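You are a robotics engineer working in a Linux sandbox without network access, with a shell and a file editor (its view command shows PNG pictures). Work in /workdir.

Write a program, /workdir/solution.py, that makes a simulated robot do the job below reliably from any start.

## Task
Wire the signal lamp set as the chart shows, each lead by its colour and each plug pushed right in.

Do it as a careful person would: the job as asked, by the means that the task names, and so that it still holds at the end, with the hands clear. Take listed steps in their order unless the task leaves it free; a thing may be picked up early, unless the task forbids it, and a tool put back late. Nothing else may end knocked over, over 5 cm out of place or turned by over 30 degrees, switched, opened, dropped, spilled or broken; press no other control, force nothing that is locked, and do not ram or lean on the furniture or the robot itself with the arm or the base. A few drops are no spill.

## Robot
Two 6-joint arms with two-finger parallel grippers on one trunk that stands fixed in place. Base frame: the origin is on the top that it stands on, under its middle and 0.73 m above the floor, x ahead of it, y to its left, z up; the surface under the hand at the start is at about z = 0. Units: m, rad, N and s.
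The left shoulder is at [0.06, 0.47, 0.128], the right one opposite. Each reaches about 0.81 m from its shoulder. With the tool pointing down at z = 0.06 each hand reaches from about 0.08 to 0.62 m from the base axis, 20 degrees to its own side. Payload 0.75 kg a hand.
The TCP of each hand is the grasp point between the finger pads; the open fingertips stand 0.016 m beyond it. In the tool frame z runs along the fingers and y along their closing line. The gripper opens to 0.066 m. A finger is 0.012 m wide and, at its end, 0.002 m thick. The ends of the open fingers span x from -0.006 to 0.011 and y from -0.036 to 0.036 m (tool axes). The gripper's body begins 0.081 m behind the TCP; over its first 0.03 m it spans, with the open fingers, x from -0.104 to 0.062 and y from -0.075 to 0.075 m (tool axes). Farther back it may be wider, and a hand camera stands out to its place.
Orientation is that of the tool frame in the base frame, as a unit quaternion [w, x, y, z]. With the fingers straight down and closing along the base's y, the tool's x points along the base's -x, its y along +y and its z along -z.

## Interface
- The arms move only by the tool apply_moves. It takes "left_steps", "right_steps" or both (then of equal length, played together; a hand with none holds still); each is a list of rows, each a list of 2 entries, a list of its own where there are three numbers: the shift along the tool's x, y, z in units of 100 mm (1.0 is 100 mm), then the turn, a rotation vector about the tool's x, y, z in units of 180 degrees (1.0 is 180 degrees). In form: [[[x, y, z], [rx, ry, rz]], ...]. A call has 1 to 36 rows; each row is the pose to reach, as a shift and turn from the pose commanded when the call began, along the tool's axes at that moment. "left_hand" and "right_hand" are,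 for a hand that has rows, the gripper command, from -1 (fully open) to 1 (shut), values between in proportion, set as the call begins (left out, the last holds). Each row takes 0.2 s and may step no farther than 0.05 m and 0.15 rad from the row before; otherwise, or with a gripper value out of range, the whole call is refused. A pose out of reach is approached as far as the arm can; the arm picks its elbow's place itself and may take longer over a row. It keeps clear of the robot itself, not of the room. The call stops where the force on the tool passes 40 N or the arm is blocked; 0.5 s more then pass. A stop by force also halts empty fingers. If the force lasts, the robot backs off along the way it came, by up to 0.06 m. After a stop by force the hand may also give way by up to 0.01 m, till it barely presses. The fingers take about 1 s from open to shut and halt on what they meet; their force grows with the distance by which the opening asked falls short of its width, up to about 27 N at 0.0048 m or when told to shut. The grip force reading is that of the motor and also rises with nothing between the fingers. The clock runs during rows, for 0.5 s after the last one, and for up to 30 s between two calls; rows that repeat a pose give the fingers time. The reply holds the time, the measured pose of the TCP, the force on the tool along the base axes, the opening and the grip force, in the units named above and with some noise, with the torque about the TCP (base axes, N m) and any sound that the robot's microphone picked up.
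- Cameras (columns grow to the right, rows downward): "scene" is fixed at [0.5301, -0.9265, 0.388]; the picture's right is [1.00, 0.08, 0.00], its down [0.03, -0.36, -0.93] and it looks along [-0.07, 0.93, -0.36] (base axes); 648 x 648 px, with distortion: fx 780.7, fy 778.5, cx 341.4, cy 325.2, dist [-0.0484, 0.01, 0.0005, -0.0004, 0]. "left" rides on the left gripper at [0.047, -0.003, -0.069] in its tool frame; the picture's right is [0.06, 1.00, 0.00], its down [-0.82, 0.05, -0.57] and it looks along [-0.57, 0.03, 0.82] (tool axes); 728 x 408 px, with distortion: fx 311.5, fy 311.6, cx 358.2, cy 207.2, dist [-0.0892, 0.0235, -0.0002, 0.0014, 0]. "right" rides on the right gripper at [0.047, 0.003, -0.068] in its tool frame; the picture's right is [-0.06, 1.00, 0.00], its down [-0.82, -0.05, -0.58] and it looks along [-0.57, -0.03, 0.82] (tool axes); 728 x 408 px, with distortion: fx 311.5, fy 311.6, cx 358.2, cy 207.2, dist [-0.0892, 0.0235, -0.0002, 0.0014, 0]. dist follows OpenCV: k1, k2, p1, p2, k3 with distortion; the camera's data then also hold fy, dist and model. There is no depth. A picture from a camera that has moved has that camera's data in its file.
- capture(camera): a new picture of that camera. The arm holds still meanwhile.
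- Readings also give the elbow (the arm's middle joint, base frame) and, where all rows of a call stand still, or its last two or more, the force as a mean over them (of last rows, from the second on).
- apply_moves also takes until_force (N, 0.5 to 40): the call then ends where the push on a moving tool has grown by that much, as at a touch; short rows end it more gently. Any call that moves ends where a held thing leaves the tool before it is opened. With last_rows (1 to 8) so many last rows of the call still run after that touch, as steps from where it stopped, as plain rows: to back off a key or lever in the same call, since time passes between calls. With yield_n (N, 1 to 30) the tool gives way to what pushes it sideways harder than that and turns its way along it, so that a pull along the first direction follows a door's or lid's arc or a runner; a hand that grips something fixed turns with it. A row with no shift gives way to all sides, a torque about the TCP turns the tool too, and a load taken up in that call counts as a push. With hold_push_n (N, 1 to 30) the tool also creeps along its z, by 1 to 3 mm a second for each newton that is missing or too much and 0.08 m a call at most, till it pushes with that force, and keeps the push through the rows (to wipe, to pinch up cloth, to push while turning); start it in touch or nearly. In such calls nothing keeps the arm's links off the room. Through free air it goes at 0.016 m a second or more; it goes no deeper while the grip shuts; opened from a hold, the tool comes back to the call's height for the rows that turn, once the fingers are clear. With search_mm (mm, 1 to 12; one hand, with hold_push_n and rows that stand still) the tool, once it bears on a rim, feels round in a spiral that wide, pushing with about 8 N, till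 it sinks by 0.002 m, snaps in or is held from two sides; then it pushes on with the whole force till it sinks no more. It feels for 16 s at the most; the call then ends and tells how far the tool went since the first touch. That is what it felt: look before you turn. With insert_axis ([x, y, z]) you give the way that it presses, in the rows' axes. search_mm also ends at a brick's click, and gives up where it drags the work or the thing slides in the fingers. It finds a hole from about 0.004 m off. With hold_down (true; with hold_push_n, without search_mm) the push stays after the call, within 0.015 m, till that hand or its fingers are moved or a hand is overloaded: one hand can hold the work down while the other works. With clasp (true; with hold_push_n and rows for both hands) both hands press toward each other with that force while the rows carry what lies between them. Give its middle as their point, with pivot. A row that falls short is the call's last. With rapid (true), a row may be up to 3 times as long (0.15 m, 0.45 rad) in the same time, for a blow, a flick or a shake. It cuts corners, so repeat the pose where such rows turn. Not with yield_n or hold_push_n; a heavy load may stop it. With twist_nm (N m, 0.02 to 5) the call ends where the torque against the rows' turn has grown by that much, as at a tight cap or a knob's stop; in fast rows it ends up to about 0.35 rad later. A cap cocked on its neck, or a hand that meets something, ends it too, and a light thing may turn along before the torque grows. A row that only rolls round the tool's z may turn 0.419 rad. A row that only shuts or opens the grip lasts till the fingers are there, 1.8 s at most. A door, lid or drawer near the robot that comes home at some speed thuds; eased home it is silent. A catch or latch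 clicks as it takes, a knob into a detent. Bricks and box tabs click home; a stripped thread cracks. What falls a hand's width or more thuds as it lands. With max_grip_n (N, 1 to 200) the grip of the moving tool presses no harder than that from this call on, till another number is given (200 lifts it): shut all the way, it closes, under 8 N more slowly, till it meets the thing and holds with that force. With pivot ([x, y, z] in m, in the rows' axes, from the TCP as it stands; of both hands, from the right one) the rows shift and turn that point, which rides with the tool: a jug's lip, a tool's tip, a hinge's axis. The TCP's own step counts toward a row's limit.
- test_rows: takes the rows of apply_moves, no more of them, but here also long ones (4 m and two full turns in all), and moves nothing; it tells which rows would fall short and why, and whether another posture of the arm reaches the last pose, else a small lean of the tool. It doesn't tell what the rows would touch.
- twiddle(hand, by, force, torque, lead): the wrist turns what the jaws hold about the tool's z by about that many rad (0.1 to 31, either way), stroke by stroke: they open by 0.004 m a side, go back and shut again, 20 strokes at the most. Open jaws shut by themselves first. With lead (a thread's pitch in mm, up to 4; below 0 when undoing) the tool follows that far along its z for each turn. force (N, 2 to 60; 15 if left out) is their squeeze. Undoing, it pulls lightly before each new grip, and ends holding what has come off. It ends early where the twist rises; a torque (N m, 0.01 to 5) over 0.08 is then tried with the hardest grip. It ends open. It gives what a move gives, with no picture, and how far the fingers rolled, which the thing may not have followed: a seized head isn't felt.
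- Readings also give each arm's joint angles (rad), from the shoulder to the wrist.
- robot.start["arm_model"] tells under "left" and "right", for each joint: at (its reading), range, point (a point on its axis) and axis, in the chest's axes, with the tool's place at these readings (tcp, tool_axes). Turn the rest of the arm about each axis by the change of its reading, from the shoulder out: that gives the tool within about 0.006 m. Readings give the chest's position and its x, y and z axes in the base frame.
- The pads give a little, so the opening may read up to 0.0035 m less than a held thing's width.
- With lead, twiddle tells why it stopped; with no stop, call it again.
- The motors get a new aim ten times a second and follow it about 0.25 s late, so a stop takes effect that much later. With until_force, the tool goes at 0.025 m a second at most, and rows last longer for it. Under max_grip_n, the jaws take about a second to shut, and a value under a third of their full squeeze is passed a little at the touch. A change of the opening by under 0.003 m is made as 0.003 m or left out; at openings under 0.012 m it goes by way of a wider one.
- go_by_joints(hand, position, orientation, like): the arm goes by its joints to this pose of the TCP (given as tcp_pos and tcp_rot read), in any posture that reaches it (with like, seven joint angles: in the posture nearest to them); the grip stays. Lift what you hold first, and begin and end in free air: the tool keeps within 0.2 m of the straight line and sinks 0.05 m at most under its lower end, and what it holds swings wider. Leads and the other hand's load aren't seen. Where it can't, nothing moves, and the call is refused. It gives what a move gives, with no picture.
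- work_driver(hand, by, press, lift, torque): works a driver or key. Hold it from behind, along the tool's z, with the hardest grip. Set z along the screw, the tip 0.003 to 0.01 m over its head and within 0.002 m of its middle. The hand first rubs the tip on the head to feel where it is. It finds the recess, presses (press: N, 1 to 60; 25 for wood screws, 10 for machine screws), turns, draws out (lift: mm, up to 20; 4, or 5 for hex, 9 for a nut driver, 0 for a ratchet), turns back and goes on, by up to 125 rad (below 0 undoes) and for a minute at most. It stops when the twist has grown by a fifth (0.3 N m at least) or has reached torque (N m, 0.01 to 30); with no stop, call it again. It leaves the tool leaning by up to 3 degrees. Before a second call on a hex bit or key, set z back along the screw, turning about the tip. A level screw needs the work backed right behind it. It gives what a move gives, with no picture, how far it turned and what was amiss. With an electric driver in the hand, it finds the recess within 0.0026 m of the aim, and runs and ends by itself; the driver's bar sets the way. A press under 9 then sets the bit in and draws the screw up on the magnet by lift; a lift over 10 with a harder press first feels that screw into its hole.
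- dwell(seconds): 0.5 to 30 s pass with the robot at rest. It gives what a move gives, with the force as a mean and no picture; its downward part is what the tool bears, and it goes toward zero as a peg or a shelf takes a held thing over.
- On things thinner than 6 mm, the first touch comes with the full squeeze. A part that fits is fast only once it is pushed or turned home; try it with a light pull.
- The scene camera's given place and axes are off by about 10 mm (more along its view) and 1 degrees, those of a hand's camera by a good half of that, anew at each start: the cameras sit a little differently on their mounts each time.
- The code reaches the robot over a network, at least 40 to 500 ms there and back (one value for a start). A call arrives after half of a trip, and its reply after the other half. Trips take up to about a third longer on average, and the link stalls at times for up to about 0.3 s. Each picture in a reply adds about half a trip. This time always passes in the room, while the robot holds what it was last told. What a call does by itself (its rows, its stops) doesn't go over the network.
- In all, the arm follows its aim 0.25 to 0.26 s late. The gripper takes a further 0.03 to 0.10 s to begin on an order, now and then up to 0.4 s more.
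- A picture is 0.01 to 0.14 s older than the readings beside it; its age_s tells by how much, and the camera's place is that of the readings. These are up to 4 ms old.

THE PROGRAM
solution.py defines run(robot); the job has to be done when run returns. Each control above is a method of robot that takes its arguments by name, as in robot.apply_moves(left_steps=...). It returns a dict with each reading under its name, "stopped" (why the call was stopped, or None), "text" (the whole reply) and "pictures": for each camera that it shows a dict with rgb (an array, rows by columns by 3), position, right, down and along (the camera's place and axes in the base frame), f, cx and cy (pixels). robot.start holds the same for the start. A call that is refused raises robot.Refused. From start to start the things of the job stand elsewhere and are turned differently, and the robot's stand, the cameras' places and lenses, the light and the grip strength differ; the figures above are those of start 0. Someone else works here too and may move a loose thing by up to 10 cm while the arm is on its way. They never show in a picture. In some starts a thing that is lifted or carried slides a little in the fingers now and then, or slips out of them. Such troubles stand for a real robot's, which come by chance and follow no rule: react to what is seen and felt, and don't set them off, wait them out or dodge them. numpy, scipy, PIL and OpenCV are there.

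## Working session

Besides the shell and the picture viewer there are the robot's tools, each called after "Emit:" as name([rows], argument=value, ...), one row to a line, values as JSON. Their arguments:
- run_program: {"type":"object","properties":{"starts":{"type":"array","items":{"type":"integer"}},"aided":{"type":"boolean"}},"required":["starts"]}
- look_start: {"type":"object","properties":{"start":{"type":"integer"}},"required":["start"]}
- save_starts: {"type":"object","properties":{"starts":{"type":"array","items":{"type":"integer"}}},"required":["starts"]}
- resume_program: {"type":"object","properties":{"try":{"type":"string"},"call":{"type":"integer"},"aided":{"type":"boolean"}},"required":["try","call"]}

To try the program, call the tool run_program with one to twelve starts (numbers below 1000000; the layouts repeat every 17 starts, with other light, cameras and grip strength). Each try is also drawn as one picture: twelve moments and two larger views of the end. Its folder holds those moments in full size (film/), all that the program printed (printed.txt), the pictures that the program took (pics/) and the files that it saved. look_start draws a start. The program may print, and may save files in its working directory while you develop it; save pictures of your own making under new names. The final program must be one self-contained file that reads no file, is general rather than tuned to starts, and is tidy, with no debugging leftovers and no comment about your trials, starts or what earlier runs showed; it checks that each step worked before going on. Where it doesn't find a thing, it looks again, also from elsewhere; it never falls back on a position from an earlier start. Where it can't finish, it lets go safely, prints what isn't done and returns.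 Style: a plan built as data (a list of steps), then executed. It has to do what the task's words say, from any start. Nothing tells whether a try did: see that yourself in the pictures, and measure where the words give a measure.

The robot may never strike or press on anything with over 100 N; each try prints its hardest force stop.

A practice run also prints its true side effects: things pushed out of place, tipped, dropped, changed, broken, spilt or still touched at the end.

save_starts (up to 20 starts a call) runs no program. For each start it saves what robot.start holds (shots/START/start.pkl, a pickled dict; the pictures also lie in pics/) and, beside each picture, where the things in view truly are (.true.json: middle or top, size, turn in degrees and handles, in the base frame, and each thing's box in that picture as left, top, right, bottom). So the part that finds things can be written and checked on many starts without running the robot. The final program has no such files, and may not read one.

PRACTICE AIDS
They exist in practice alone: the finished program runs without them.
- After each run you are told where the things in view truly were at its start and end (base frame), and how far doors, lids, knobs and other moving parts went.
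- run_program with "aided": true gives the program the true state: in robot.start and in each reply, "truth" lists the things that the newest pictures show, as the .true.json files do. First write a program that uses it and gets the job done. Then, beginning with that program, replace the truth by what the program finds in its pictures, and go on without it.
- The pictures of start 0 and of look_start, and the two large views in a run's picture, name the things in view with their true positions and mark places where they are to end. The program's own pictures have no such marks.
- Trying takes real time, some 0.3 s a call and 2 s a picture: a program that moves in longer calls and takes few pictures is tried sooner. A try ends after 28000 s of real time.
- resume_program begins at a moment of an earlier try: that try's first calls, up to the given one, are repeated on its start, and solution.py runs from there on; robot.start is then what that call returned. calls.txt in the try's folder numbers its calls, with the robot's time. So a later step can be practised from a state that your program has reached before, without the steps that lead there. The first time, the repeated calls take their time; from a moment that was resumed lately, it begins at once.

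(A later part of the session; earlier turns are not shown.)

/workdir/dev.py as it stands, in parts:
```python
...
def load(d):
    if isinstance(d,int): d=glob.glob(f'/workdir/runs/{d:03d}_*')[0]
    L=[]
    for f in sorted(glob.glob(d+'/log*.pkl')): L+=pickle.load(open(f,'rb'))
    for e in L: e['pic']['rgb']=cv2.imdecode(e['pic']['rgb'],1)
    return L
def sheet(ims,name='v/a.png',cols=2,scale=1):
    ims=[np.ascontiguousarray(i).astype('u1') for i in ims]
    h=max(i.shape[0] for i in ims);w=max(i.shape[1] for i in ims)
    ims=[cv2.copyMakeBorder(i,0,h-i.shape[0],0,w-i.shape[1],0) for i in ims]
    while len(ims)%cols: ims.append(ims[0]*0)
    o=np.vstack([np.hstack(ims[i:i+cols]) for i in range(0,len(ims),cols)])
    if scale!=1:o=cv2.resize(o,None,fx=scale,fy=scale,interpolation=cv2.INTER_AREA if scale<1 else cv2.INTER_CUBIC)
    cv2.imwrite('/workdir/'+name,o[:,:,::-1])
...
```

```bash
cd /workdir && cat src/e_bench.py src/f_job.py
```

```text
# ------------------------------------------------------- what is known so far

def gripper_hull(width):
    """Points on the gripper's outside (tool axes), the fingertips first."""
    half = width / 2
    corners = np.array([[-0.0016, half + 0.001, 0.016], [0.0084, half + 0.001, 0.016],
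                        [-0.006, half + 0.007, 0.004], [0.011, half + 0.007, 0.004],
                        [-0.011, half + 0.014, -0.01], [0.014, half + 0.014, -0.01],
                        [-0.018, half + 0.024, -0.03], [0.018, half + 0.024, -0.03],
                        [-0.022, half + 0.036, -0.055], [0.022, half + 0.036, -0.055],
                        *grid([-0.035, 0.0, 0.035], [0.0, 0.025, 0.05, 0.075], [-0.081, -0.11]),
                        *grid([0.04, 0.062], [0.0, 0.02], [-0.066, -0.095]),
                        *grid([-0.07, -0.104], [0.0, 0.022], [-0.094, -0.12]),
                        *grid([-0.035, 0.035], [0.035], [-0.15, -0.2, -0.23])])
    return np.stack([corners, corners * [1, -1, 1]], axis=1).reshape(-1, 3)


# Lamp, battery, buzzer and key, and the set's base: middle (x, y), half size (x, y) and top.
BLOCKS = np.array([[-0.035, -0.147, 0.025, 0.025, 0.089], [-0.035, -0.049, 0.025, 0.04, 0.078],
                   [-0.035, 0.049, 0.027, 0.027, 0.07], [-0.035, 0.147, 0.035, 0.045, 0.078],
                   [0.0, 0.0, *SET_HALF, SET_Z]])


class Bench:
    """Where the set and the chart stand and how the arms' readings are off, kept up by each look."""

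    def __init__(self, hands):
        self.hands = hands
        self.state = np.zeros(15)       # the set's x, y and turn; each arm's joint offsets
        self.doubt = np.diag(np.r_[0.3, 0.3, 0.5, np.tile(np.radians([0.6, 0.6, 0.8, 2, 2, 2]), 2)] ** 2)
        self.set = self.chart = None
        self.filled = {}                # socket: colour

    def socket(self, index):
        return carry(self.set, SOCKETS[index])

    def seated(self, index, gap=-PIN):
        """A plug upright over a socket, its tip a gap above it."""
        return Plug(self.socket(index) + (BODY_MIDDLE + gap) * UP, -UP)

    def loosen(self, by):
        """Allows for the set having slid by about so much."""
        self.doubt[:3, :3] += np.diag(np.array([by, by, 5 * by]) ** 2)

    def learn(self, hand, view, sighting):
        """A Kalman update from the set as one hand's camera saw it."""
        own = 3 + 6 * self.hands.index(hand) + np.arange(6)
        seen = hand.mount @ inverse(view.frame) @ sighting.frame
        pivot = carry(inverse(sighting.frame), sighting.pivot)

        def error(state):
            off = inverse(nudge([*state[:2], 0, 0, 0, state[2]])) @ hand.shifted(hand.read, state[own]) @ seen
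            return np.r_[carry(off, pivot) - pivot, turn_of(off)]

        if self.set is None:
            self.state[:3] = *sighting.frame[:2, 3], np.radians(heading_of(sighting.frame[:3, 0]))
        now = error(self.state)
        slopes = np.column_stack([error(self.state + step) - now for step in np.eye(15) * 1e-5]) / 1e-5
        self.doubt[own, own] += np.radians([0.04, 0.06, 0.08, 0.1, 0.15, 0.1]) ** 2
        away = np.linalg.norm(sighting.pivot - view.frame[:3, 3])
        noise = np.diag(np.repeat([0.003 * away, 0.008 + 0.3 / sighting.hits], 3) ** 2)
        if now @ np.linalg.solve(slopes @ self.doubt @ slopes.T + noise, now) > 40:
            self.loosen(np.linalg.norm(now[:2]) + abs(now[5]) / 5)
        gain = self.doubt @ slopes.T @ np.linalg.inv(slopes @ self.doubt @ slopes.T + noise)
        self.state -= gain @ now
        self.doubt -= gain @ slopes @ self.doubt
        self.set = nudge([*self.state[:2], 0, 0, 0, self.state[2]])
        for arm, offsets in zip(self.hands, self.state[3:].reshape(2, 6)):
            arm.offsets = offsets.copy()
        view.frame = hand.tool @ hand.mount

    def observe(self, hand, view, widely=False):
        """Looks for the set in a hand's view and learns from it. Tells whether it was there."""
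        for index in self.filled:
            hide_plug(view, self.seated(index))
        if hand.held:
            hide_plug(view, hand.held.moved(hand.tool))
        if widely:
            frames = slid(pose([0.43, 0, 0]), span(0.16, 0.01), span(0.25, 0.0125), span(0.49, 0.07))
            sighting = find_face(view, SET_FACE, frames, tries=6)
            if sighting and sighting.hits < max(100, 3 * sighting.misses):
                sighting = None
        else:
            sighting = best_sighting([fit_face(view, SET_FACE, self.set, 0.004)])
            if not sighting or sighting.hits < 4 * sighting.misses:
                frames = slid(self.set, span(0.005, 0.005), span(0.005, 0.005), [0])
                around = slid(self.set, span(0.024, 0.006), span(0.024, 0.006), span(0.07, 0.035))
                sighting = best_sighting([fit_face(view, SET_FACE, frame, 0.006) for frame in frames]
                                         + [sighting, find_face(view, SET_FACE, around)])
        if sighting:
            self.learn(hand, view, sighting)
        return sighting is not None

    def clearance(self, hand, tool, width, socket=None):
        """The least gap from a hand in this pose to the set, its plugs, the board and the chart."""
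        hull = carry(tool, gripper_hull(width))
        points = carry(inverse(self.set), hull)
        plugs = [[*SOCKETS[index, :2], 0.006, 0.006, SET_Z + 0.045] for index in self.filled if index != socket]
        blocks = np.array([*BLOCKS, *plugs])
        beyond = np.dstack([np.abs(points[:, None, :2] - blocks[:, :2]) - blocks[:, 2:4],
                            points[:, None, 2] - blocks[:, 4]])
        gaps = [np.min(np.linalg.norm(np.maximum(beyond, 0), axis=2) + np.minimum(beyond.max(axis=2), 0)),
                points[12:, 2].min() - BOARD_Z]
        if self.chart is not None:
            elbow, wrist, _ = hand.linkage.links(hand.linkage.joints(tool))
            arm = np.vstack([np.linspace(hand.linkage.shoulder, elbow, 10), np.linspace(elbow, wrist, 10)])
            for part, thickness in ((hull, 0.01), (arm, 0.035)):
                on_sheet = carry(inverse(self.chart @ SHEET), part) + [SHEET_HALF[0], 0, 0]
                beyond = np.maximum(np.abs(on_sheet) - [*SHEET_HALF, 0], 0)
                gaps.append(np.linalg.norm(beyond, axis=1).min() - thickness)
        return min(gaps)

    def strain(self, hand, tool, width, socket=None):
        """A cost for a pose that is near the arm's limits or near things; infinite if it can't be."""
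        slack = hand.slack(tool)
        gap = self.clearance(hand, tool, width, socket) if slack > 0 else 0
        if gap <= 0:
            return np.inf
        return 0.15 * max(10 - slack, 0) ** 2 + 0.15 * max(16 - 1000 * gap, 0) ** 2


# ------------------------------------------------------------------ the job

COLOURS = ("red", "black", "yellow", "blue")
FRONT, REAR = 0.020, 0.039      # where a plug is held to pass it on, and to plug it in
UPRIGHT = 30                    # the fingers' angle to a plug that is ready to go in
ASIDE = 0.032                   # the opening round a plug
CORD = 0.36


def cheapest(options):
    """Of (cost, choice) pairs, the choice with the least finite cost, else None."""
    cost, choice = min(options, key=lambda option: option[0], default=(np.inf, None))
    return choice if np.isfinite(cost) else None


def across(heading):
    """The closing line of a hand that leans toward a heading with its camera below."""
    return aim(heading, 0)[:, 1]


class Job:
    def __init__(self, robot):
        self.robot = robot
        self.hands = [Hand(robot, "left"), Hand(robot, "right")]
        self.bench = Bench(self.hands)
        self.wiring = None                                  # each socket's colour
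        self.lying = {colour: [] for colour in COLOURS}     # loose plugs, as last seen

    def other(self, hand):
        return self.hands[1 - self.hands.index(hand)]

    def holder(self):
        return next((hand for hand in self.hands if hand.held), None)

    def scene(self):
        return View(self.robot.capture(camera="scene")["pictures"]["scene"])

    def park(self, hand):
        rest = pose([0.42, 0.42 * hand.sign, 0.22], aim(0, 10))
        if np.linalg.norm(hand.tool[:3, 3] - rest[:3, 3]) > 0.04:
            hand.travel(rest)

    # --- looking round

    def viewpoint(self, hand, point, distance):
        """A pose from which the hand's camera sees a point beside its fingertips, or None."""
        options = []
        toward = heading_of(point - hand.linkage.shoulder)
        sight = hand.mount[:3, 3] + distance * unit([-0.25, 0, 1])
        for heading, tilt in grid([0, toward], np.arange(-10, 41, 5)):
            tool = put(sight, point, aim(heading, tilt))
            options.append((abs(tilt) + 0.1 * abs(heading) + self.bench.strain(hand, tool, OPEN), tool))
        return cheapest(options)

    def find_set(self):
        for hand in self.hands:
            self.park(hand)
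        for hand in self.hands:
            for x, y, tilt in ((0.39, 0.16, 8), (0.44, 0.14, 18), (0.36, 0.2, -2), (0.42, 0.05, 22)):
                hand.move(hand.linkage.drawn_in(pose([x, y * hand.sign, 0.24], aim(-10 * hand.sign, tilt))),
                          width=OPEN)
                if self.bench.observe(hand, hand.look(learn_mount=True), widely=True):
                    break
            else:
                raise Trouble(f"the {hand.side} hand's camera does not find the set")
            for y, z, heading, tilt in ((0.2, 0.15, 85, 10), (0.13, 0.12, 50, 28)):
                place = carry(self.bench.set, [0.06, y * hand.sign, z])
                hand.travel(hand.linkage.drawn_in(pose(place, aim(-heading * hand.sign, tilt))))
                self.bench.observe(hand, hand.look(learn_mount=True))
            self.park(hand)

    def chart_views(self):
        yield self.scene()
        for x, y, heading in ((0.07, 0.14, 150), (0.06, 0.25, 135), (0.04, 0.06, 160)):
            for hand in self.hands:
                place = [self.bench.set[0, 3] + x, y * hand.sign, 0.22]
                hand.move(hand.linkage.drawn_in(pose(place, aim(-heading * hand.sign, 55))))
                yield hand.look()
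                self.park(hand)

    def read_chart(self):
        behind = self.bench.set @ pose([-0.16, 0, 0])
        frames = slid(behind, span(0.12, 0.015), span(0.27, 0.015), span(0.35, 0.07))
        for number, view in enumerate(self.chart_views()):
            sighting = find_face(view, CHART_FACE, frames, tries=6)
            dots = read_dots(view, sighting.frame) if sighting else []
            if all(dots.count(colour) == 2 for colour in COLOURS):
                self.wiring, self.bench.chart = dots, sighting.frame
                if number == 0 and self.align(view):
                    self.bench.chart = view.frame @ inverse(view.given) @ sighting.frame
                return
        raise Trouble("the chart could not be read")

    def align(self, view):
        """Puts the scene camera's pose right by its view of the set."""
        frames = slid(self.bench.set, span(0.08, 0.01), span(0.125, 0.0125), span(0.07, 0.07))
        sighting = find_face(view, SET_FACE, frames)
        view.given = view.frame
        if sighting:
            view.frame = self.bench.set @ inverse(sighting.frame) @ view.frame
        return sighting is not None

    def loose_plugs(self, view, colour):
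        """The plugs of a colour that a view shows lying on the board or on the set."""
        for index in self.bench.filled:
            hide_plug(view, self.bench.seated(index))
        found = []
        for top in (BOARD_Z, SET_Z):
            for plug in find_plugs(view, colour, (top + BODY_RADIUS) * UP):
                place = carry(inverse(self.bench.set), plug.middle)
                on_set = outside(place, [[0, 0]], SET_HALF) < 0
                if on_set == (top == SET_Z) and outside(place, [BOARD_MIDDLE], BOARD_HALF) < 0.08:
                    found.append(plug)
        return found

    def seek(self, colour):
        """Looks over the board, where the lead was last seen first, till a loose plug shows."""
        view = self.scene()
        hints = self.loose_plugs(view, colour) if self.align(view) else []
        hints.sort(key=lambda plug: -plug.score)
        places = [plug.middle for plug in hints[:2] + self.lying[colour]]
        places += [carry(self.bench.set, [x, y * side, BOARD_Z]) for x, y in
                   ((0.13, 0.3), (0.14, 0.1), (0.0, 0.3), (0.02, 0.1), (0.23, 0.3), (-0.1, 0.3)) for side in (1, -1)]
        for place in places:
            hand = self.hands[int(place[1] < 0)]
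            tool = self.viewpoint(hand, place, 0.27)
            if tool is not None:
                self.park(self.other(hand))
                hand.travel(tool, width=OPEN)
                view = hand.look()
                self.bench.observe(hand, view)
                self.lying[colour] = self.loose_plugs(view, colour)
                if self.lying[colour]:
                    return
        raise Trouble(f"no loose {colour} plug is to be seen")

    # --- choosing poses

    def plugging(self, hand, socket, held):
        """The cost and closing line with which a hand best pushes a held plug into a socket."""
        options = []
        for heading in np.arange(20, 96, 7.5):
            line = self.bench.set[:3, :3] @ across(-heading * hand.sign)
            home, over = (holding(self.bench.seated(socket, gap), line, held) for gap in (-PIN, 0.02))
            cost = self.bench.strain(hand, home, 0.02, socket) + self.bench.strain(hand, over, 0.012, socket)
            options.append((cost + 0.1 * abs(heading - 57), line))
        return min(options, key=lambda option: option[0])

    def plugging_angle(self, hand, socket):
        """The angle at which a hand should hold a plug for a socket; None if it can't get there."""
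        costs = [(self.plugging(hand, socket, gripped(REAR - 0.003, angle))[0] + 0.6 * abs(angle - UPRIGHT), angle)
                 for angle in (26, 30, 34, 38)]
        return cheapest(option for option in costs if option[0] < 25)

    def picking(self, hand, plug, from_tip, wish):
        """The cost and pose with which a hand best takes a lying plug, near a wished angle."""
        options = []
        for angle, lean, skew in grid(np.arange(55, 116, 5), span(24, 8), span(16, 8)):
            axis = turn(np.radians(skew) * UP) @ unit(plug.axis * [1, 1, 0])
            line = turn(np.radians(lean) * axis) @ np.cross(axis, UP)
            taken = Plug(plug.at(from_tip) + (from_tip - BODY_MIDDLE) * axis, axis)
            options.append((0.4 * abs(angle - wish) + 0.04 * lean ** 2 + 0.06 * skew ** 2,
                            holding(taken, line, gripped(from_tip, angle))))
        best = (np.inf, None)
        for cost, tool in sorted(options, key=lambda option: option[0]):
            if cost < best[0]:
                best = min(best, (cost + self.bench.strain(hand, tool, ASIDE), tool), key=lambda option: option[0])
        return best

    def tether(self, colour, point):
        """A cost for taking a plug to a point while the lead's other end is plugged in."""
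        spans = [np.linalg.norm(self.bench.seated(index).at(PLUG_END) - point)
                 for index, filled in self.bench.filled.items() if filled == colour]
        return 0.01 * max(1000 * (max(spans, default=0) - 0.68 * CORD), 0) ** 2

    # --- the steps for one plug

    def check_grip(self, hand, colour):
        """Looks at the plug in the fingers and at the set. Tells whether the set was seen."""
        view = hand.look()
        view.frame = hand.mount
        plug = find_held(view, colour, hand.held)
        if plug.score > 0.35:
            hand.held = plug
        view.frame = hand.tool @ hand.mount
        return self.bench.observe(hand, view)

    def pick(self, colour, socket):
        if self.holder():
            return
        self.seek(colour)
        options = []
        for hand in self.hands:
            from_tip, wish, extra = (REAR, 55, 0) if self.plugging_angle(hand, socket) else (FRONT, 80, 25)
            for plug in self.lying[colour]:
                nearness = 300 * np.linalg.norm(plug.middle - self.bench.socket(socket))
                options.append((self.picking(hand, plug, from_tip, wish)[0] + extra + nearness,
                                (hand, plug, from_tip, wish)))
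        choice = cheapest(options)
        if choice is None:
            raise Trouble(f"no hand can take the {colour} plug where it lies")
        hand, plug, from_tip, wish = choice
        self.park(self.other(hand))
        tool = self.picking(hand, plug, from_tip, wish)[1]
        hand.travel(hand.raised(tool, plug.middle[2] + 0.06), width=ASIDE)
        for height in (0.022, 0.012):
            near = [(np.linalg.norm(seen.middle - plug.middle), seen) for seen in self.loose_plugs(hand.look(), colour)
                    if angle_between(seen.axis, plug.axis) < 25]
            seen = cheapest(option for option in near if option[0] < 0.025)
            if seen is None and height > 0.02:
                raise Trouble(f"the {colour} plug is not where it was seen")
            if seen is not None:
                tool, plug = pose(seen.at(from_tip) - plug.at(from_tip)) @ tool, seen
            hand.settle(pose(height * UP) @ tool, within=0.002, tries=2)
        lowest = carry(tool, gripper_hull(ASIDE)[:4])[:, 2].min()
        hand.move(pose((plug.middle[2] - BODY_RADIUS - lowest - 0.004) * UP) @ tool, step=0.005, touching=True)
        hand.press([0 * UP] * 2)
        hand.grip(0)
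        if not 0.009 < hand.width < 0.0135:
            hand.grip(ASIDE)
            raise Trouble(f"the fingers missed the {colour} plug")
        hand.held = gripped(from_tip, plug.moved(inverse(hand.tool)).angle)
        hand.move(hand.raised(hand.tool, plug.middle[2] + 0.07))
        self.check_grip(hand, colour)

    def free_spot(self, hand, colour, poses):
        """The best place and heading on the board for a hand to work at; poses gives what it needs."""
        options = []
        here = carry(hand.tool, PAD)
        for x, y in grid(np.arange(0.11, 0.24, 0.03), np.arange(0.08, 0.41, 0.04) * hand.sign):
            spot = carry(self.bench.set, [x, y, BOARD_Z])
            crowd = min((np.linalg.norm(plug.middle - spot) for plugs in self.lying.values() for plug in plugs), default=1)
            cost = 30 * np.linalg.norm(spot - here) + 1000 * max(0.055 - crowd, 0) + self.tether(colour, spot + 0.1 * UP)
            options += [(cost + 0.05 * abs(heading - 60), spot, -heading * hand.sign) for heading in range(-75, 106, 15)]
        best = (np.inf, None)
        for cost, spot, heading in sorted(options, key=lambda option: option[0]):
            if cost < best[0]:
                tools = poses(spot, heading)
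                cost += sum(self.bench.strain(hand, tool, 0.02) for tool in tools)
                best = min(best, (cost, tools), key=lambda option: option[0])
        if best[1] is None:
            raise Trouble("there is no free place on the board")
        return best[1]

    def swing(self, hand, colour, angle):
        """Stands the plug on its pin and swings the hand up round it, holding it lightly."""
        def poses(spot, heading):
            standing = Plug(spot + BODY_MIDDLE * UP, -UP)
            return [holding(standing, across(heading), held)
                    for held in (hand.held, gripped(hand.held.from_tip(PAD), angle))]

        tool = self.free_spot(hand, colour, poses)[0]
        hand.travel(pose(0.025 * UP) @ tool)
        hand.move(pose(0.002 * UP) @ tool, step=0.008)
        hand.bear_down(4, [hand.command] * 8, width=0, max_grip_n=12)
        standing, whole = hand.held.moved(hand.tool), np.radians(hand.held.angle - angle + 2)
        for _ in range(3):
            first = hand.command
            hand.bear_down(5, [nudge([0, 0, 0, *first[:3, 1] * whole * k / 18], carry(first, PAD)) @ first
                               for k in range(1, 7)])
        hand.grip(0)
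        hand.held = gripped(hand.held.from_tip(PAD) - 0.002, standing.moved(inverse(hand.tool)).angle + 2)
        hand.move(hand.raised(hand.tool, 0.1))
        self.check_grip(hand, colour)

    def meeting(self, giver, taker, colour, socket, wanted):
        """The giver's pose for a handover, the taker coming from the plug's other side."""
        options = []
        for x, y, z, heading, tilt in grid(np.arange(0.39, 0.55, 0.03), span(0.12, 0.03), [0.15, 0.18],
                                           [75, 90, 105], [35, 45, 55]):
            place = np.array([x, y, z])
            cost = (60 * np.linalg.norm(place - self.bench.socket(socket) - [0.04, 0, 0]) + 0.1 * abs(tilt - 40)
                    + self.tether(colour, place + 0.02 * UP))
            options.append((cost, put(PAD, place, aim(-heading * taker.sign, tilt))))
        best = (np.inf, None)
        for cost, taking in sorted(options, key=lambda option: option[0]):
            if cost < best[0]:
                giving = holding(wanted.moved(taking), -taking[:3, 1], giver.held)
                cost += self.bench.strain(taker, taking, ASIDE) + self.bench.strain(giver, giving, ASIDE)
                best = min(best, (cost, giving), key=lambda option: option[0])
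        if best[1] is None:
            raise Trouble("the hands cannot meet")
        return best[1]

    def hand_over(self, giver, taker, colour, socket, angle):
        wanted = gripped(REAR + 0.001, angle)
        giver.travel(self.meeting(giver, taker, colour, socket, wanted))
        self.check_grip(giver, colour)

        def taking(back):
            return holding(giver.held.moved(giver.tool), -giver.tool[:3, 1], wanted) @ pose([0, 0, -back])

        taker.move(taker.linkage.drawn_in(taking(0.12)), taking(0.04), width=0.045)
        self.bench.observe(taker, taker.look())
        taker.settle(taking(0))
        taker.grip(0)
        if not 0.009 < taker.width < 0.0135:
            taker.grip(0.045)
            taker.move(taking(0.1))
            raise Trouble("the other hand missed the plug")
        giver.held, taker.held = None, giver.held.moved(inverse(taker.tool) @ giver.tool)
        taker.held = gripped(taker.held.from_tip(PAD), taker.held.angle)
        giver.grip(0.04)
        giver.move(giver.tool @ pose([0, 0, -0.1]))
        self.park(giver)
        self.check_grip(taker, colour)

    def make_upright(self, colour, socket):
        hand = self.holder()
        angle = self.plugging_angle(hand, socket)
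        if angle is None:
            taker = self.other(hand)
            self.hand_over(hand, taker, colour, socket, self.plugging_angle(taker, socket) or UPRIGHT)
        elif hand.held.angle > angle + 8:
            self.swing(hand, colour, angle)

    def plug_in(self, colour, socket):
        hand, bench = self.holder(), self.bench
        cost, line = self.plugging(hand, socket, hand.held)
        if not np.isfinite(cost):
            raise Trouble("the plug sits badly in the fingers")
        self.park(self.other(hand))

        def over(gap):
            return holding(bench.seated(socket, gap), line, hand.held)

        hand.travel(over(0.025))
        for gap in (0.01, 0.003):
            if not self.check_grip(hand, colour):
                raise Trouble("the sockets are not to be seen")
            hand.settle(over(gap), hand.held.at(0), tries=3)
        hand.bear_down(8, [hand.command] * 2, search_mm=4)
        bench.loosen(0.001)
        snapped = "snap" in hand.text.partition("heard:")[2].partition("\n")[0]
        self.check_grip(hand, colour)
        ahead = np.cross(line, UP)
        for push in (9, 13, 17, 21, 25, 29, 32):
            if snapped:
                break
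            hand.press([-push * min(k / 3, 1) * UP + 4 * np.sin(k * np.pi / 5) * ahead + 2 * np.sin(k * np.pi / 10) * line
                        for k in range(1, 21)])
            snapped = "snap" in hand.text
        hand.press([0 * UP] * 2)
        bench.loosen(0.002)
        if not snapped:
            raise Trouble("the plug did not snap in")
        bench.filled[socket], hand.held = colour, None
        hand.grip(0.024)
        hand.move(hand.tool @ pose([0, 0, -0.06]))
        hand.look()


def run(robot):
    job = Job(robot)
    job.find_set()
    job.read_chart()
```

```bash
cd /workdir && cat src/x_log.py src/x_main.py t_held.py pics.py; cat runs/015_start1/notes.txt | cut -c1-260
```

```text
import pickle, inspect, time, traceback, copy
np.set_printoptions(precision=4,suppress=True,linewidth=200)
LOG=[];STATES={};NOTES=[];J=[None]
def say(*a): NOTES.append(' '.join(str(x) for x in a))
class Spy:
    def __init__(s,r,n=0): s.r=r;s.start=r.start;s.Refused=r.Refused;s.n=n;s.clock=0
    def capture(s,camera):
        r=s.r.capture(camera=camera);s.n+=1;d=dict(r['pictures'][camera]);d['rgb']=cv2.imencode('.jpg',d['rgb'],[cv2.IMWRITE_JPEG_QUALITY,97,cv2.IMWRITE_JPEG_SAMPLING_FACTOR,cv2.IMWRITE_JPEG_SAMPLING_FACTOR_444])[1]
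        e=dict(cam=camera,pic=d,truth=r.get('truth'),tag=tag(),n=s.n)
        if J[0]:
            e.update(set=J[0].bench.set,filled=dict(J[0].bench.filled))
            for h in J[0].hands:
                if h.side==camera:e.update(read=h.read,tool=h.tool,width=h.width,mount=h.mount,given=h.given,held=h.held and (h.held.middle,h.held.axis))
        LOG.append(e);say(s.n,'PIC',len(LOG)-1,camera,e['tag']);return r
    def apply_moves(s,**k):
        r=s.r.apply_moves(**k);s.n+=1;h='left' if 'left_steps' in k else 'right';s.clock=r['clock']
        ex=[l[:150] for l in r['text'].split('\n') if not l.startswith(('left_','right_','chest','clock','left joints','right joints','stops so far'))]
        say(s.n,h[0],tag(),len(k[h+'_steps']),r[h+'_tcp_pos'],'F',r[h+'_ft_force'],'w',r[h+'_grip_width'],*ex);return r
def tag():
    f=inspect.currentframe().f_back.f_back;o=[]
    while f and f.f_code.co_name not in('main','run'):o.append(f.f_code.co_name);f=f.f_back
    return '/'.join(n for n in o[::-1] if n not in('play','follow','capture','look','w','move','execute','attempt'))
def spy(cls,name,after):
    f=getattr(cls,name) if cls else globals()[name]
    def w(*a,**k):
        r=f(*a,**k);after(r,*a,**k);return r
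    setattr(cls,name,w) if cls else globals().__setitem__(name,w)
def truth_of(col,p):
    T=[x for x in LOG[-1]['truth'] or [] if x['name']==col+' plug']
    if not T:return ''
    x=min(T,key=lambda x:np.linalg.norm(x['centre']-p.at(.0285)))
    return 'err %s tilt %.0f/%s'%(((p.at(.0285)-x['centre'])*1e3).round(1),angle_between(p.axis,-UP),x['tilt'])
def hs(p): return '%.1f@%.0f d%.1f s%.2f'%(p.from_tip(PAD)*1e3,p.angle,(p.middle-PAD)@np.cross([0,1,0],p.axis)*1e3,p.score)
spy(None,'find_held',lambda r,v,c,e:say('   held',hs(e),'->',hs(r)))
spy(Job,'check_grip',lambda r,j,h,c,*a,**k:h.held and say('   grip',r,truth_of(c,h.held.moved(h.tool)),'tip',(carry(inverse(j.bench.set)@h.tool,h.held.at(0))*1e3).round(1)))
spy(Job,'loose_plugs',lambda r,j,v,c,*a,**k:[say('   plug',c,carry(inverse(j.bench.set),p.middle).round(3),'h%.0f s%.2f'%(heading_of(p.axis),p.score),truth_of(c,p)) for p in r])
_learn=Bench.learn
def learn(b,h,v,s):
    d=0 if b.set is None else ((s.pivot-carry(b.set@inverse(s.frame),s.pivot))*1e3).round(1)
    _learn(b,h,v,s);say('   face %d/%d'%(s.hits,s.misses),d,'set',b.state[:2],round(np.degrees(b.state[2]),1),np.degrees(h.offsets).round(1))
Bench.learn=learn
def keep(job):
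    STATES[job.robot.n]=copy.deepcopy(dict(job={k:v for k,v in vars(job).items() if k not in('robot','hands','bench')},bench={k:v for k,v in vars(job.bench).items() if k!='hands'},hands=[{k:v for k,v in vars(h).items() if k not in('robot','linkage','model','text')} for h in job.hands]))
def plain(x):
    if isinstance(x,Plug):return 'Plug(%s,%s,%r)'%(x.middle.tolist(),x.axis.tolist(),float(x.score))
    if isinstance(x,np.ndarray):return 'np.array(%s)'%x.tolist()
    if isinstance(x,np.generic):return repr(x.item())
    if isinstance(x,dict):return '{'+','.join(plain(k)+':'+plain(v) for k,v in x.items())+'}'
    if isinstance(x,(list,tuple)):return '['+','.join(map(plain,x))+']'
    return repr(x)
def step(name):
    f=getattr(Job,name)
    def w(j,*a):
        keep(j);say('==',j.robot.n,name,*a)
        try: return f(j,*a)
        except Trouble as t: say('!!',t);print(j.robot.n,name,*a,t);raise
    setattr(Job,name,w)
for n in('find_set','read_chart','pick','make_upright','plug_in'):step(n)
_init=Job.__init__
def init(j,r):
    _init(j,r);J[0]=j
    if RESTORE:
        vars(j).update(RESTORE['job']);vars(j.bench).update(RESTORE['bench'])
        for h,d in zip(j.hands,RESTORE['hands']):vars(h).update(d)
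Job.__init__=init
RESTORE=None;AT=0;main=run
def run(robot):
    try: main(Spy(robot,AT))
    except Exception: print(traceback.format_exc()[-900:])
    finally:
        pickle.dump(LOG,open('log.pkl','wb'));open('notes.txt','w').write('\n'.join(NOTES)+'\n');pickle.dump({k:plain(v) for k,v in STATES.items()},open('states.pkl','wb'))
        print('filled',J[0].bench.filled,'pics',len(LOG))
def main(robot):
    job=Job(robot)
    if not RESTORE: job.find_set();job.read_chart()
    for s in (3,6,2,1,7,4,0,5):
        if s not in job.bench.filled:
            for f in(job.pick,job.make_upright,job.plug_in):f(job.wiring[s],s)
from dev import *
ims=[]
for spec in sys.argv[1:]:
    r,c,I=spec.split(':');L=load(glob.glob(f'runs/{r}*')[0])
    for i in map(int,I.split(',')):
        e=L[i];v=View(e['pic'],e['mount']);hide_fingers(v,e['mount'],e['width'])
        x=Plug(*e['held']) if e.get('held') else gripped(.024,25);x=gripped(x.from_tip(PAD),x.angle)
        p=find_held(v,c,x);print(r,i,'%.1f@%.0f -> %.1f@%.1f d%.1f s%.2f'%(x.from_tip(PAD)*1e3,x.angle,p.from_tip(PAD)*1e3,p.angle,(p.middle-PAD)@np.cross([0,1,0],p.axis)*1e3,p.score))
        v.rgb[v.clear<.5,2]+=40;ims.append(crop(v,p,2,110,240))
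sheet(ims,cols=min(len(ims),7))
from dev import *
d=glob.glob(f'runs/{sys.argv[1]}*')[0];L=load(d);ims=[];I=[int(i) for i in sys.argv[2:] if i[0]!='x'];sc=[float(i[1:]) for i in sys.argv[2:] if i[0]=='x']
for i in I:
    e=L[i];im=e['pic']['rgb'].copy()
    if e['cam']=='scene': im=cv2.resize(im,(408,408),interpolation=cv2.INTER_AREA)
    cv2.putText(im,'%d %s'%(i,e['tag']),(5,400),0,.7,(0,255,0),2);ims.append(im)
sheet(ims,cols=2 if len(I)<5 else 3,scale=sc[0] if sc else .6)
1 PIC 0 left init/__init__/__init__
2 PIC 1 right init/__init__/__init__
== 2 find_set
3 l find_set/park/travel 15 [0.4207, 0.4232, 0.2183] F [5.3, 0.0, 2.0] w 0.066
4 r find_set/park/travel 14 [0.4208, -0.4211, 0.219] F [4.8, 1.1, 2.5] w 0.066
5 l find_set 11 [0.3854, 0.1614, 0.2345] F [-4.6, 5.9, -3.0] w 0.066
6 PIC 2 left find_set
   face 256/0 0 set [ 0.4017 -0.0222] -7.6 [ 0.   0.1 -0.2 -0.2 -0.7 -0.1]
7 l find_set/travel 19 [0.4878, 0.1667, 0.1495] F [5.3, -3.6, 2.2] w 0.066
8 PIC 3 left find_set
   face 227/0 [-0.1  2.5 -2.4] set [ 0.3996 -0.0207] -6.5 [-0.   0.3 -0.2 -0.6  0.1 -1. ]
9 l find_set/travel 13 [0.475, 0.1026, 0.115] F [0.5, -0.7, 1.2] w 0.066
10 PIC 4 left find_set
   face 99/4 [-0.4 -0.6  0.6] set [ 0.3984 -0.0211] -6.7 [-0.   0.3 -0.1 -0.7  0.2 -0.9]
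11 l find_set/park/travel 18 [0.4192, 0.4248, 0.2167] F [5.2, -0.5, 2.0] w 0.066
12 r find_set 11 [0.3881, -0.1623, 0.2362] F [-3.9, -5.1, -2.5] w 0.066
13 PIC 5 right find_set
   face 229/0 [-5.5 18.1  1.6] set [ 0.4046 -0.0197] -5.7 [ 0.6  0.1 -0.1 -3.5  0.6  0.6]
14 r find_set/travel 20 [0.447, -0.2161, 0.1515] F [0.0, 1.4, 2.1] w 0.066
15 PIC 6 right find_set
   face 219/4 [-0.8 -2.  -1.7] set [ 0.4012 -0.0214] -6.2 [ 0.6  0.2 -0.2 -3.2  1.5  1. ]
16 r find_set/travel 13 [0.4505, -0.153, 0.1192] F [1.5, 0.8, 2.1] w 0.066
17 PIC 7 right find_set
   face 45/11 [-0.8  1.2  0.8] set [ 0.401  -0.0219] -6.1 [ 0.3  0.2 -0.1 -3.   1.4  0.6]
18 r find_set/park/travel 15 [0.4214, -0.4139, 0.2164] F [0.9, -0.3, -2.4] w 0.066
== 18 read_chart
19 PIC 8 scene read_chart/chart_views/scene
== 19 pick red 3
20 PIC 9 scene pick/seek/scene
   plug red [ 0.12  -0.295  0.016] h-6 s0.70 err [-1.8 -5.9  1. ] tilt 90/90
   plug red [ 0.12  -0.239  0.016] h-6 s0.67 err [-2.  -5.1  1.1] tilt 90/90
21 r pick/seek/travel 7 [0.4621, -0.3221, 0.2136] F [-6.3, -2.8, -2.6] w 0.066
22 PIC 10 right pick/seek
   face 29/1 [-1.5 -2.2 -1.4] set [ 0.4002 -0.0218] -6.3 [ 0.4  0.4  0.1 -2.8  1.2  0.8]
   plug red [ 0.122 -0.238  0.017] h-6 s0.98 err [-1.6 -4.8  1.9] tilt 90/90
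   plug red [ 0.122 -0.294  0.017] h-6 s0.94 err [-1.7 -5.7  1.8] tilt 90/90
23 r pick/travel 30 [0.4849, -0.275, 0.1919] F [6.2, 3.5, 1.3] w 0.032
24 r pick/travel 10 [0.4857, -0.2661, 0.0862] F [1.2, 0.7, 2.3] w 0.032
25 PIC 11 right pick
   plug red [ 0.119 -0.237  0.017] h-6 s0.99 err [-3.6 -3.7  2.3] tilt 90/90
   plug red [ 0.121 -0.294  0.017] h-7 s0.65 err [-1.9 -5.8  1.7] tilt 90/90
26 r pick/settle 4 [0.4809, -0.2673, 0.044] F [0.5, 0.8, 1.8] w 0.032
27 r pick/settle 1 [0.4784, -0.2674, 0.0427] F [-0.3, -0.7, -2.3] w 0.032
28 PIC 12 right pick
   plug red [ 0.12  -0.238  0.019] h-6 s0.94 err [-3.5 -4.5  3.9] tilt 90/90
   plug red [ 0.121 -0.294  0.017] h-4 s0.77 err [-2.1 -5.6  1.8] tilt 90/90
29 r pick/settle 1 [0.482, -0.2656, 0.0403] F [1.6, -0.9, 2.1] w 0.032
30 r pick/settle 1 [0.4809, -0.2682, 0.0376] F [-4.9, -3.0, 0.6] w 0.032
31 r pick 3 [0.4821, -0.266, 0.0293] F [-4.3, -0.8, 12.2] w 0.0325
32 r pick/press 2 [0.482, -0.2661, 0.0295] F [-3.2, -2.4, 3.4] w 0.0322
33 r pick/grip 1 [0.4821, -0.2663, 0.0295] F [-1.4, -1.8, 0.5] w 0.0112
34 r pick 3 [0.4806, -0.2647, 0.0945] F [-0.2, 0.5, -3.0] w 0.0109
35 PIC 13 right pick/check_grip
   held 39.0@70 d-0.0 s0.00 -> 38.6@70 d-0.3 s0.81
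   grip False err [-3.  -5.4  5.9] tilt 90/89 tip [ 150.  -236.5   85.7]
== 35 make_upright red 3
36 r make_upright/swing/travel 30 [0.5519, -0.2522, 0.1414] F [0.9, 0.1, 0.5] w 0.0109
37 r make_upright/swing/travel 3 [0.5527, -0.2524, 0.0827] F [2.3, 0.0, 2.1] w 0.0109
38 r make_upright/swing 4 [0.5506, -0.2535, 0.0551] F [0.6, 1.1, 1.6] w 0.0109
39 r make_upright/swing/bear_down 8 [0.5511, -0.2534, 0.0546] F [-1.6, 0.4, 5.8] w 0.0112
40 r make_upright/swing/bear_down 6 [0.5524, -0.2487, 0.0583] F [-1.5, 2.0, 8.8] w 0.0112
41 r make_upright/swing/bear_down 6 [0.5525, -0.2459, 0.0613] F [-2.7, 0.9, 9.2] w 0.0114
42 r make_upright/swing/bear_down 6 [0.55, -0.2406, 0.0625] F [-6.9, 0.1, 6.8] w 0.0114
43 r make_upright/swing/grip 1 [0.5496, -0.2401, 0.0624] F [-6.9, 1.1, 7.5] w 0.0112
44 r make_upright/swing 3 [0.5495, -0.2487, 0.0995] F [-0.3, -0.3, -3.7] w 0.0109
45 PIC 14 right make_upright/swing/check_grip
   held 36.6@28 d-0.0 s0.00 -> 35.1@28 d-2.2 s0.38
   grip False err [-4.  -9.7  6.5] tilt 3/3 tip [ 170.2 -211.9   52. ]
== 45 plug_in red 3
46 r plug_in/travel 15 [0.4484, -0.0525, 0.1126] F [-0.4, 1.2, 1.3] w 0.0109
47 PIC 15 right plug_in/check_grip
   held 35.1@28 d-2.2 s0.38 -> 35.2@28 d-2.3 s0.38
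   face 58/8 [ 0.6 -0.   1.3] set [ 0.4005 -0.0212] -6.3 [ 0.4  0.2  0.  -2.8  1.3  0.8]
   grip True err [-3.2 -7.2  5.2] tilt 1/5 tip [ 53.9 -26.4  65.7]
48 r plug_in/settle 2 [0.4462, -0.0512, 0.0952] F [1.3, 1.7, 1.8] w 0.0109
49 PIC 16 right plug_in/check_grip
   held 35.2@28 d-2.3 s0.38 -> 35.2@28 d-2.5 s0.38
   face 52/6 [0.2 0.  0.6] set [ 0.4004 -0.0212] -6.3 [ 0.4  0.1 -0.  -2.7  1.4  0.8]
   grip True err [-3.1 -6.4  5.1] tilt 0/5 tip [ 50.4 -24.8  47.6]
50 r plug_in/settle 1 [0.4457, -0.0517, 0.0889] F [0.7, 1.5, 2.4] w 0.0109
51 r plug_in/bear_down 2 [0.4462, -0.0522, 0.0845] F [0.4, 1.5, 9.2] w 0.0107 the right tool went since the first touch: [-0.001, -0.0015, -0.0042]
52 PIC 17 right plug_in/check_grip
   held 35.2@28 d-2.5 s0.38 -> 31.5@29 d-2.6 s0.39
   face 37/10 [-0.1 -0.1 -0.8] set [ 0.4005 -0.0211] -6.4 [ 0.4  0.2 -0.  -2.7  1.3  0.8]
   grip True err [-3.1 -6.1  4.8] tilt 2/7 tip [ 50.9 -23.8  41.3]
53 r plug_in/press 20 [0.4417, -0.058, 0.0802] F [-3.5, -4.9, 16.0] w 0.0109
54 r plug_in/press 20 [0.434, -0.0675, 0.0586] F [-2.0, -0.6, 9.5] w 0.0107
55 r plug_in/press 20 [0.4336, -0.0682, 0.058] F [3.8, 6.6, 24.1] w 0.0107
56 r plug_in/press 20 [0.4334, -0.0682, 0.0579] F [6.7, 8.4, 29.0] w 0.0107
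57 r plug_in/press 20 [0.4332, -0.0683, 0.0578] F [1.9, 5.6, 32.5] w 0.0109
58 r plug_in/press 20 [0.4329, -0.0683, 0.0586] F [-3.2, -3.1, 3.4] w 0.0107 stopped in row 19 (right hand): the force on the tool passed its limit at 41 N (the readings are from after the stop); the commanded pose is now the m
!! the right hand was stopped: stopped in row 19 (right hand): the force on the tool passed its limit at 41 N (the readings are from after the stop); the commanded pose is now the measured one
```

```bash
cd /workdir && python pics.py 015 14 15 16 17 x1
```

```text
(no output)
```

View /workdir/v/a.png

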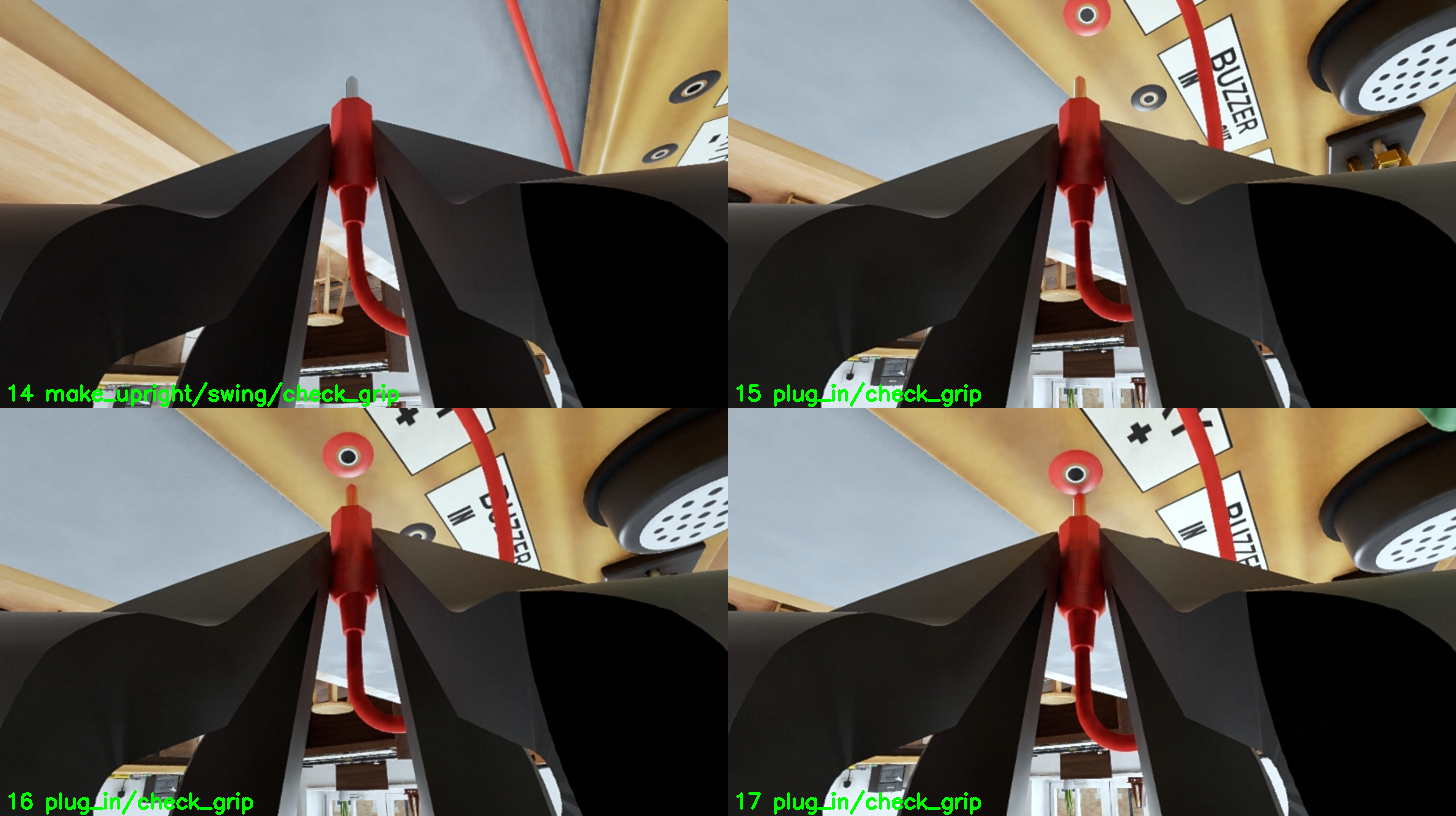

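```bash
cd /workdir && cat > t1.py <<'E'
from dev import *
L=load(15);ims=[]
for i in (13,14,16,17):
    e=L[i];im=e['pic']['rgb'][20:270,312:402];ims.append(cv2.resize((255*(im/255.)**.7).astype('u1'),None,fx=4,fy=4,interpolation=cv2.INTER_CUBIC))
    print(i,e['mount'][:3,3],e['width'])
    for t in e['truth']:
        if t['name'] in('red plug',) or 'set' in t['name']:print({k:v for k,v in t.items() if k not in('box','handles')})
sheet(ims,cols=4)
E
python t1.py; ls runs
```

```text
13 [ 0.0359  0.0037 -0.0623] 0.0109
{'name': 'red plug', 'centre': [0.493, -0.323, 0.015], 'size': [0.012, 0.012, 0.057], 'yaw': 84.0, 'tilt': 90, 'foot_top_z': [0.009, 0.022]}
{'name': 'red plug', 'centre': [0.498, -0.265, 0.08], 'size': [0.012, 0.012, 0.057], 'yaw': 84.0, 'tilt': 89, 'foot_top_z': [0.073, 0.086]}
{'name': 'signal lamp set', 'centre': [0.401, -0.018, 0.049], 'size': [0.4, 0.16, 0.08], 'yaw': 84.0, 'tilt': 0, 'foot_top_z': [0.009, 0.089]}
14 [ 0.0359  0.0037 -0.0623] 0.0109
{'name': 'red plug', 'centre': [0.498, -0.321, 0.015], 'size': [0.012, 0.012, 0.057], 'yaw': 7.0, 'tilt': 90, 'foot_top_z': [0.009, 0.021]}
{'name': 'red plug', 'centre': [0.551, -0.24, 0.074], 'size': [0.012, 0.012, 0.057], 'yaw': -29.0, 'tilt': 3, 'foot_top_z': [0.045, 0.103]}
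{'name': 'signal lamp set', 'centre': [0.401, -0.018, 0.049], 'size': [0.4, 0.16, 0.08], 'yaw': 84.0, 'tilt': 0, 'foot_top_z': [0.009, 0.089]}
16 [ 0.0359  0.0037 -0.0623] 0.0109
{'name': 'red plug', 'centre': [0.493, -0.297, 0.016], 'size': [0.012, 0.012, 0.057], 'yaw': -76.0, 'tilt': 86, 'foot_top_z': [0.008, 0.024]}
{'name': 'red plug', 'centre': [0.451, -0.045, 0.071], 'size': [0.012, 0.012, 0.057], 'yaw': -37.0, 'tilt': 5, 'foot_top_z': [0.042, 0.1]}
{'name': 'signal lamp set', 'centre': [0.401, -0.018, 0.049], 'size': [0.4, 0.16, 0.08], 'yaw': 84.0, 'tilt': 0, 'foot_top_z': [0.009, 0.089]}
17 [ 0.0359  0.0037 -0.0623] 0.0107
{'name': 'red plug', 'centre': [0.499, -0.295, 0.016], 'size': [0.012, 0.012, 0.057], 'yaw': 6.0, 'tilt': 86, 'foot_top_z': [0.005, 0.026]}
{'name': 'red plug', 'centre': [0.451, -0.045, 0.065], 'size': [0.012, 0.012, 0.057], 'yaw': -38.0, 'tilt': 7, 'foot_top_z': [0.036, 0.094]}
{'name': 'signal lamp set', 'centre': [0.401, -0.018, 0.049], 'size': [0.4, 0.16, 0.08], 'yaw': 84.0, 'tilt': 0, 'foot_top_z': [0.009, 0.089]}
002_start0
003_start1
003_start16
003_start3
003_start7
004_start1
005_start1
006_start7
007_start1
008_start1
009_start1
010_start1
011_start1
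012_start1
013_start1
014_start1
015_start1
```

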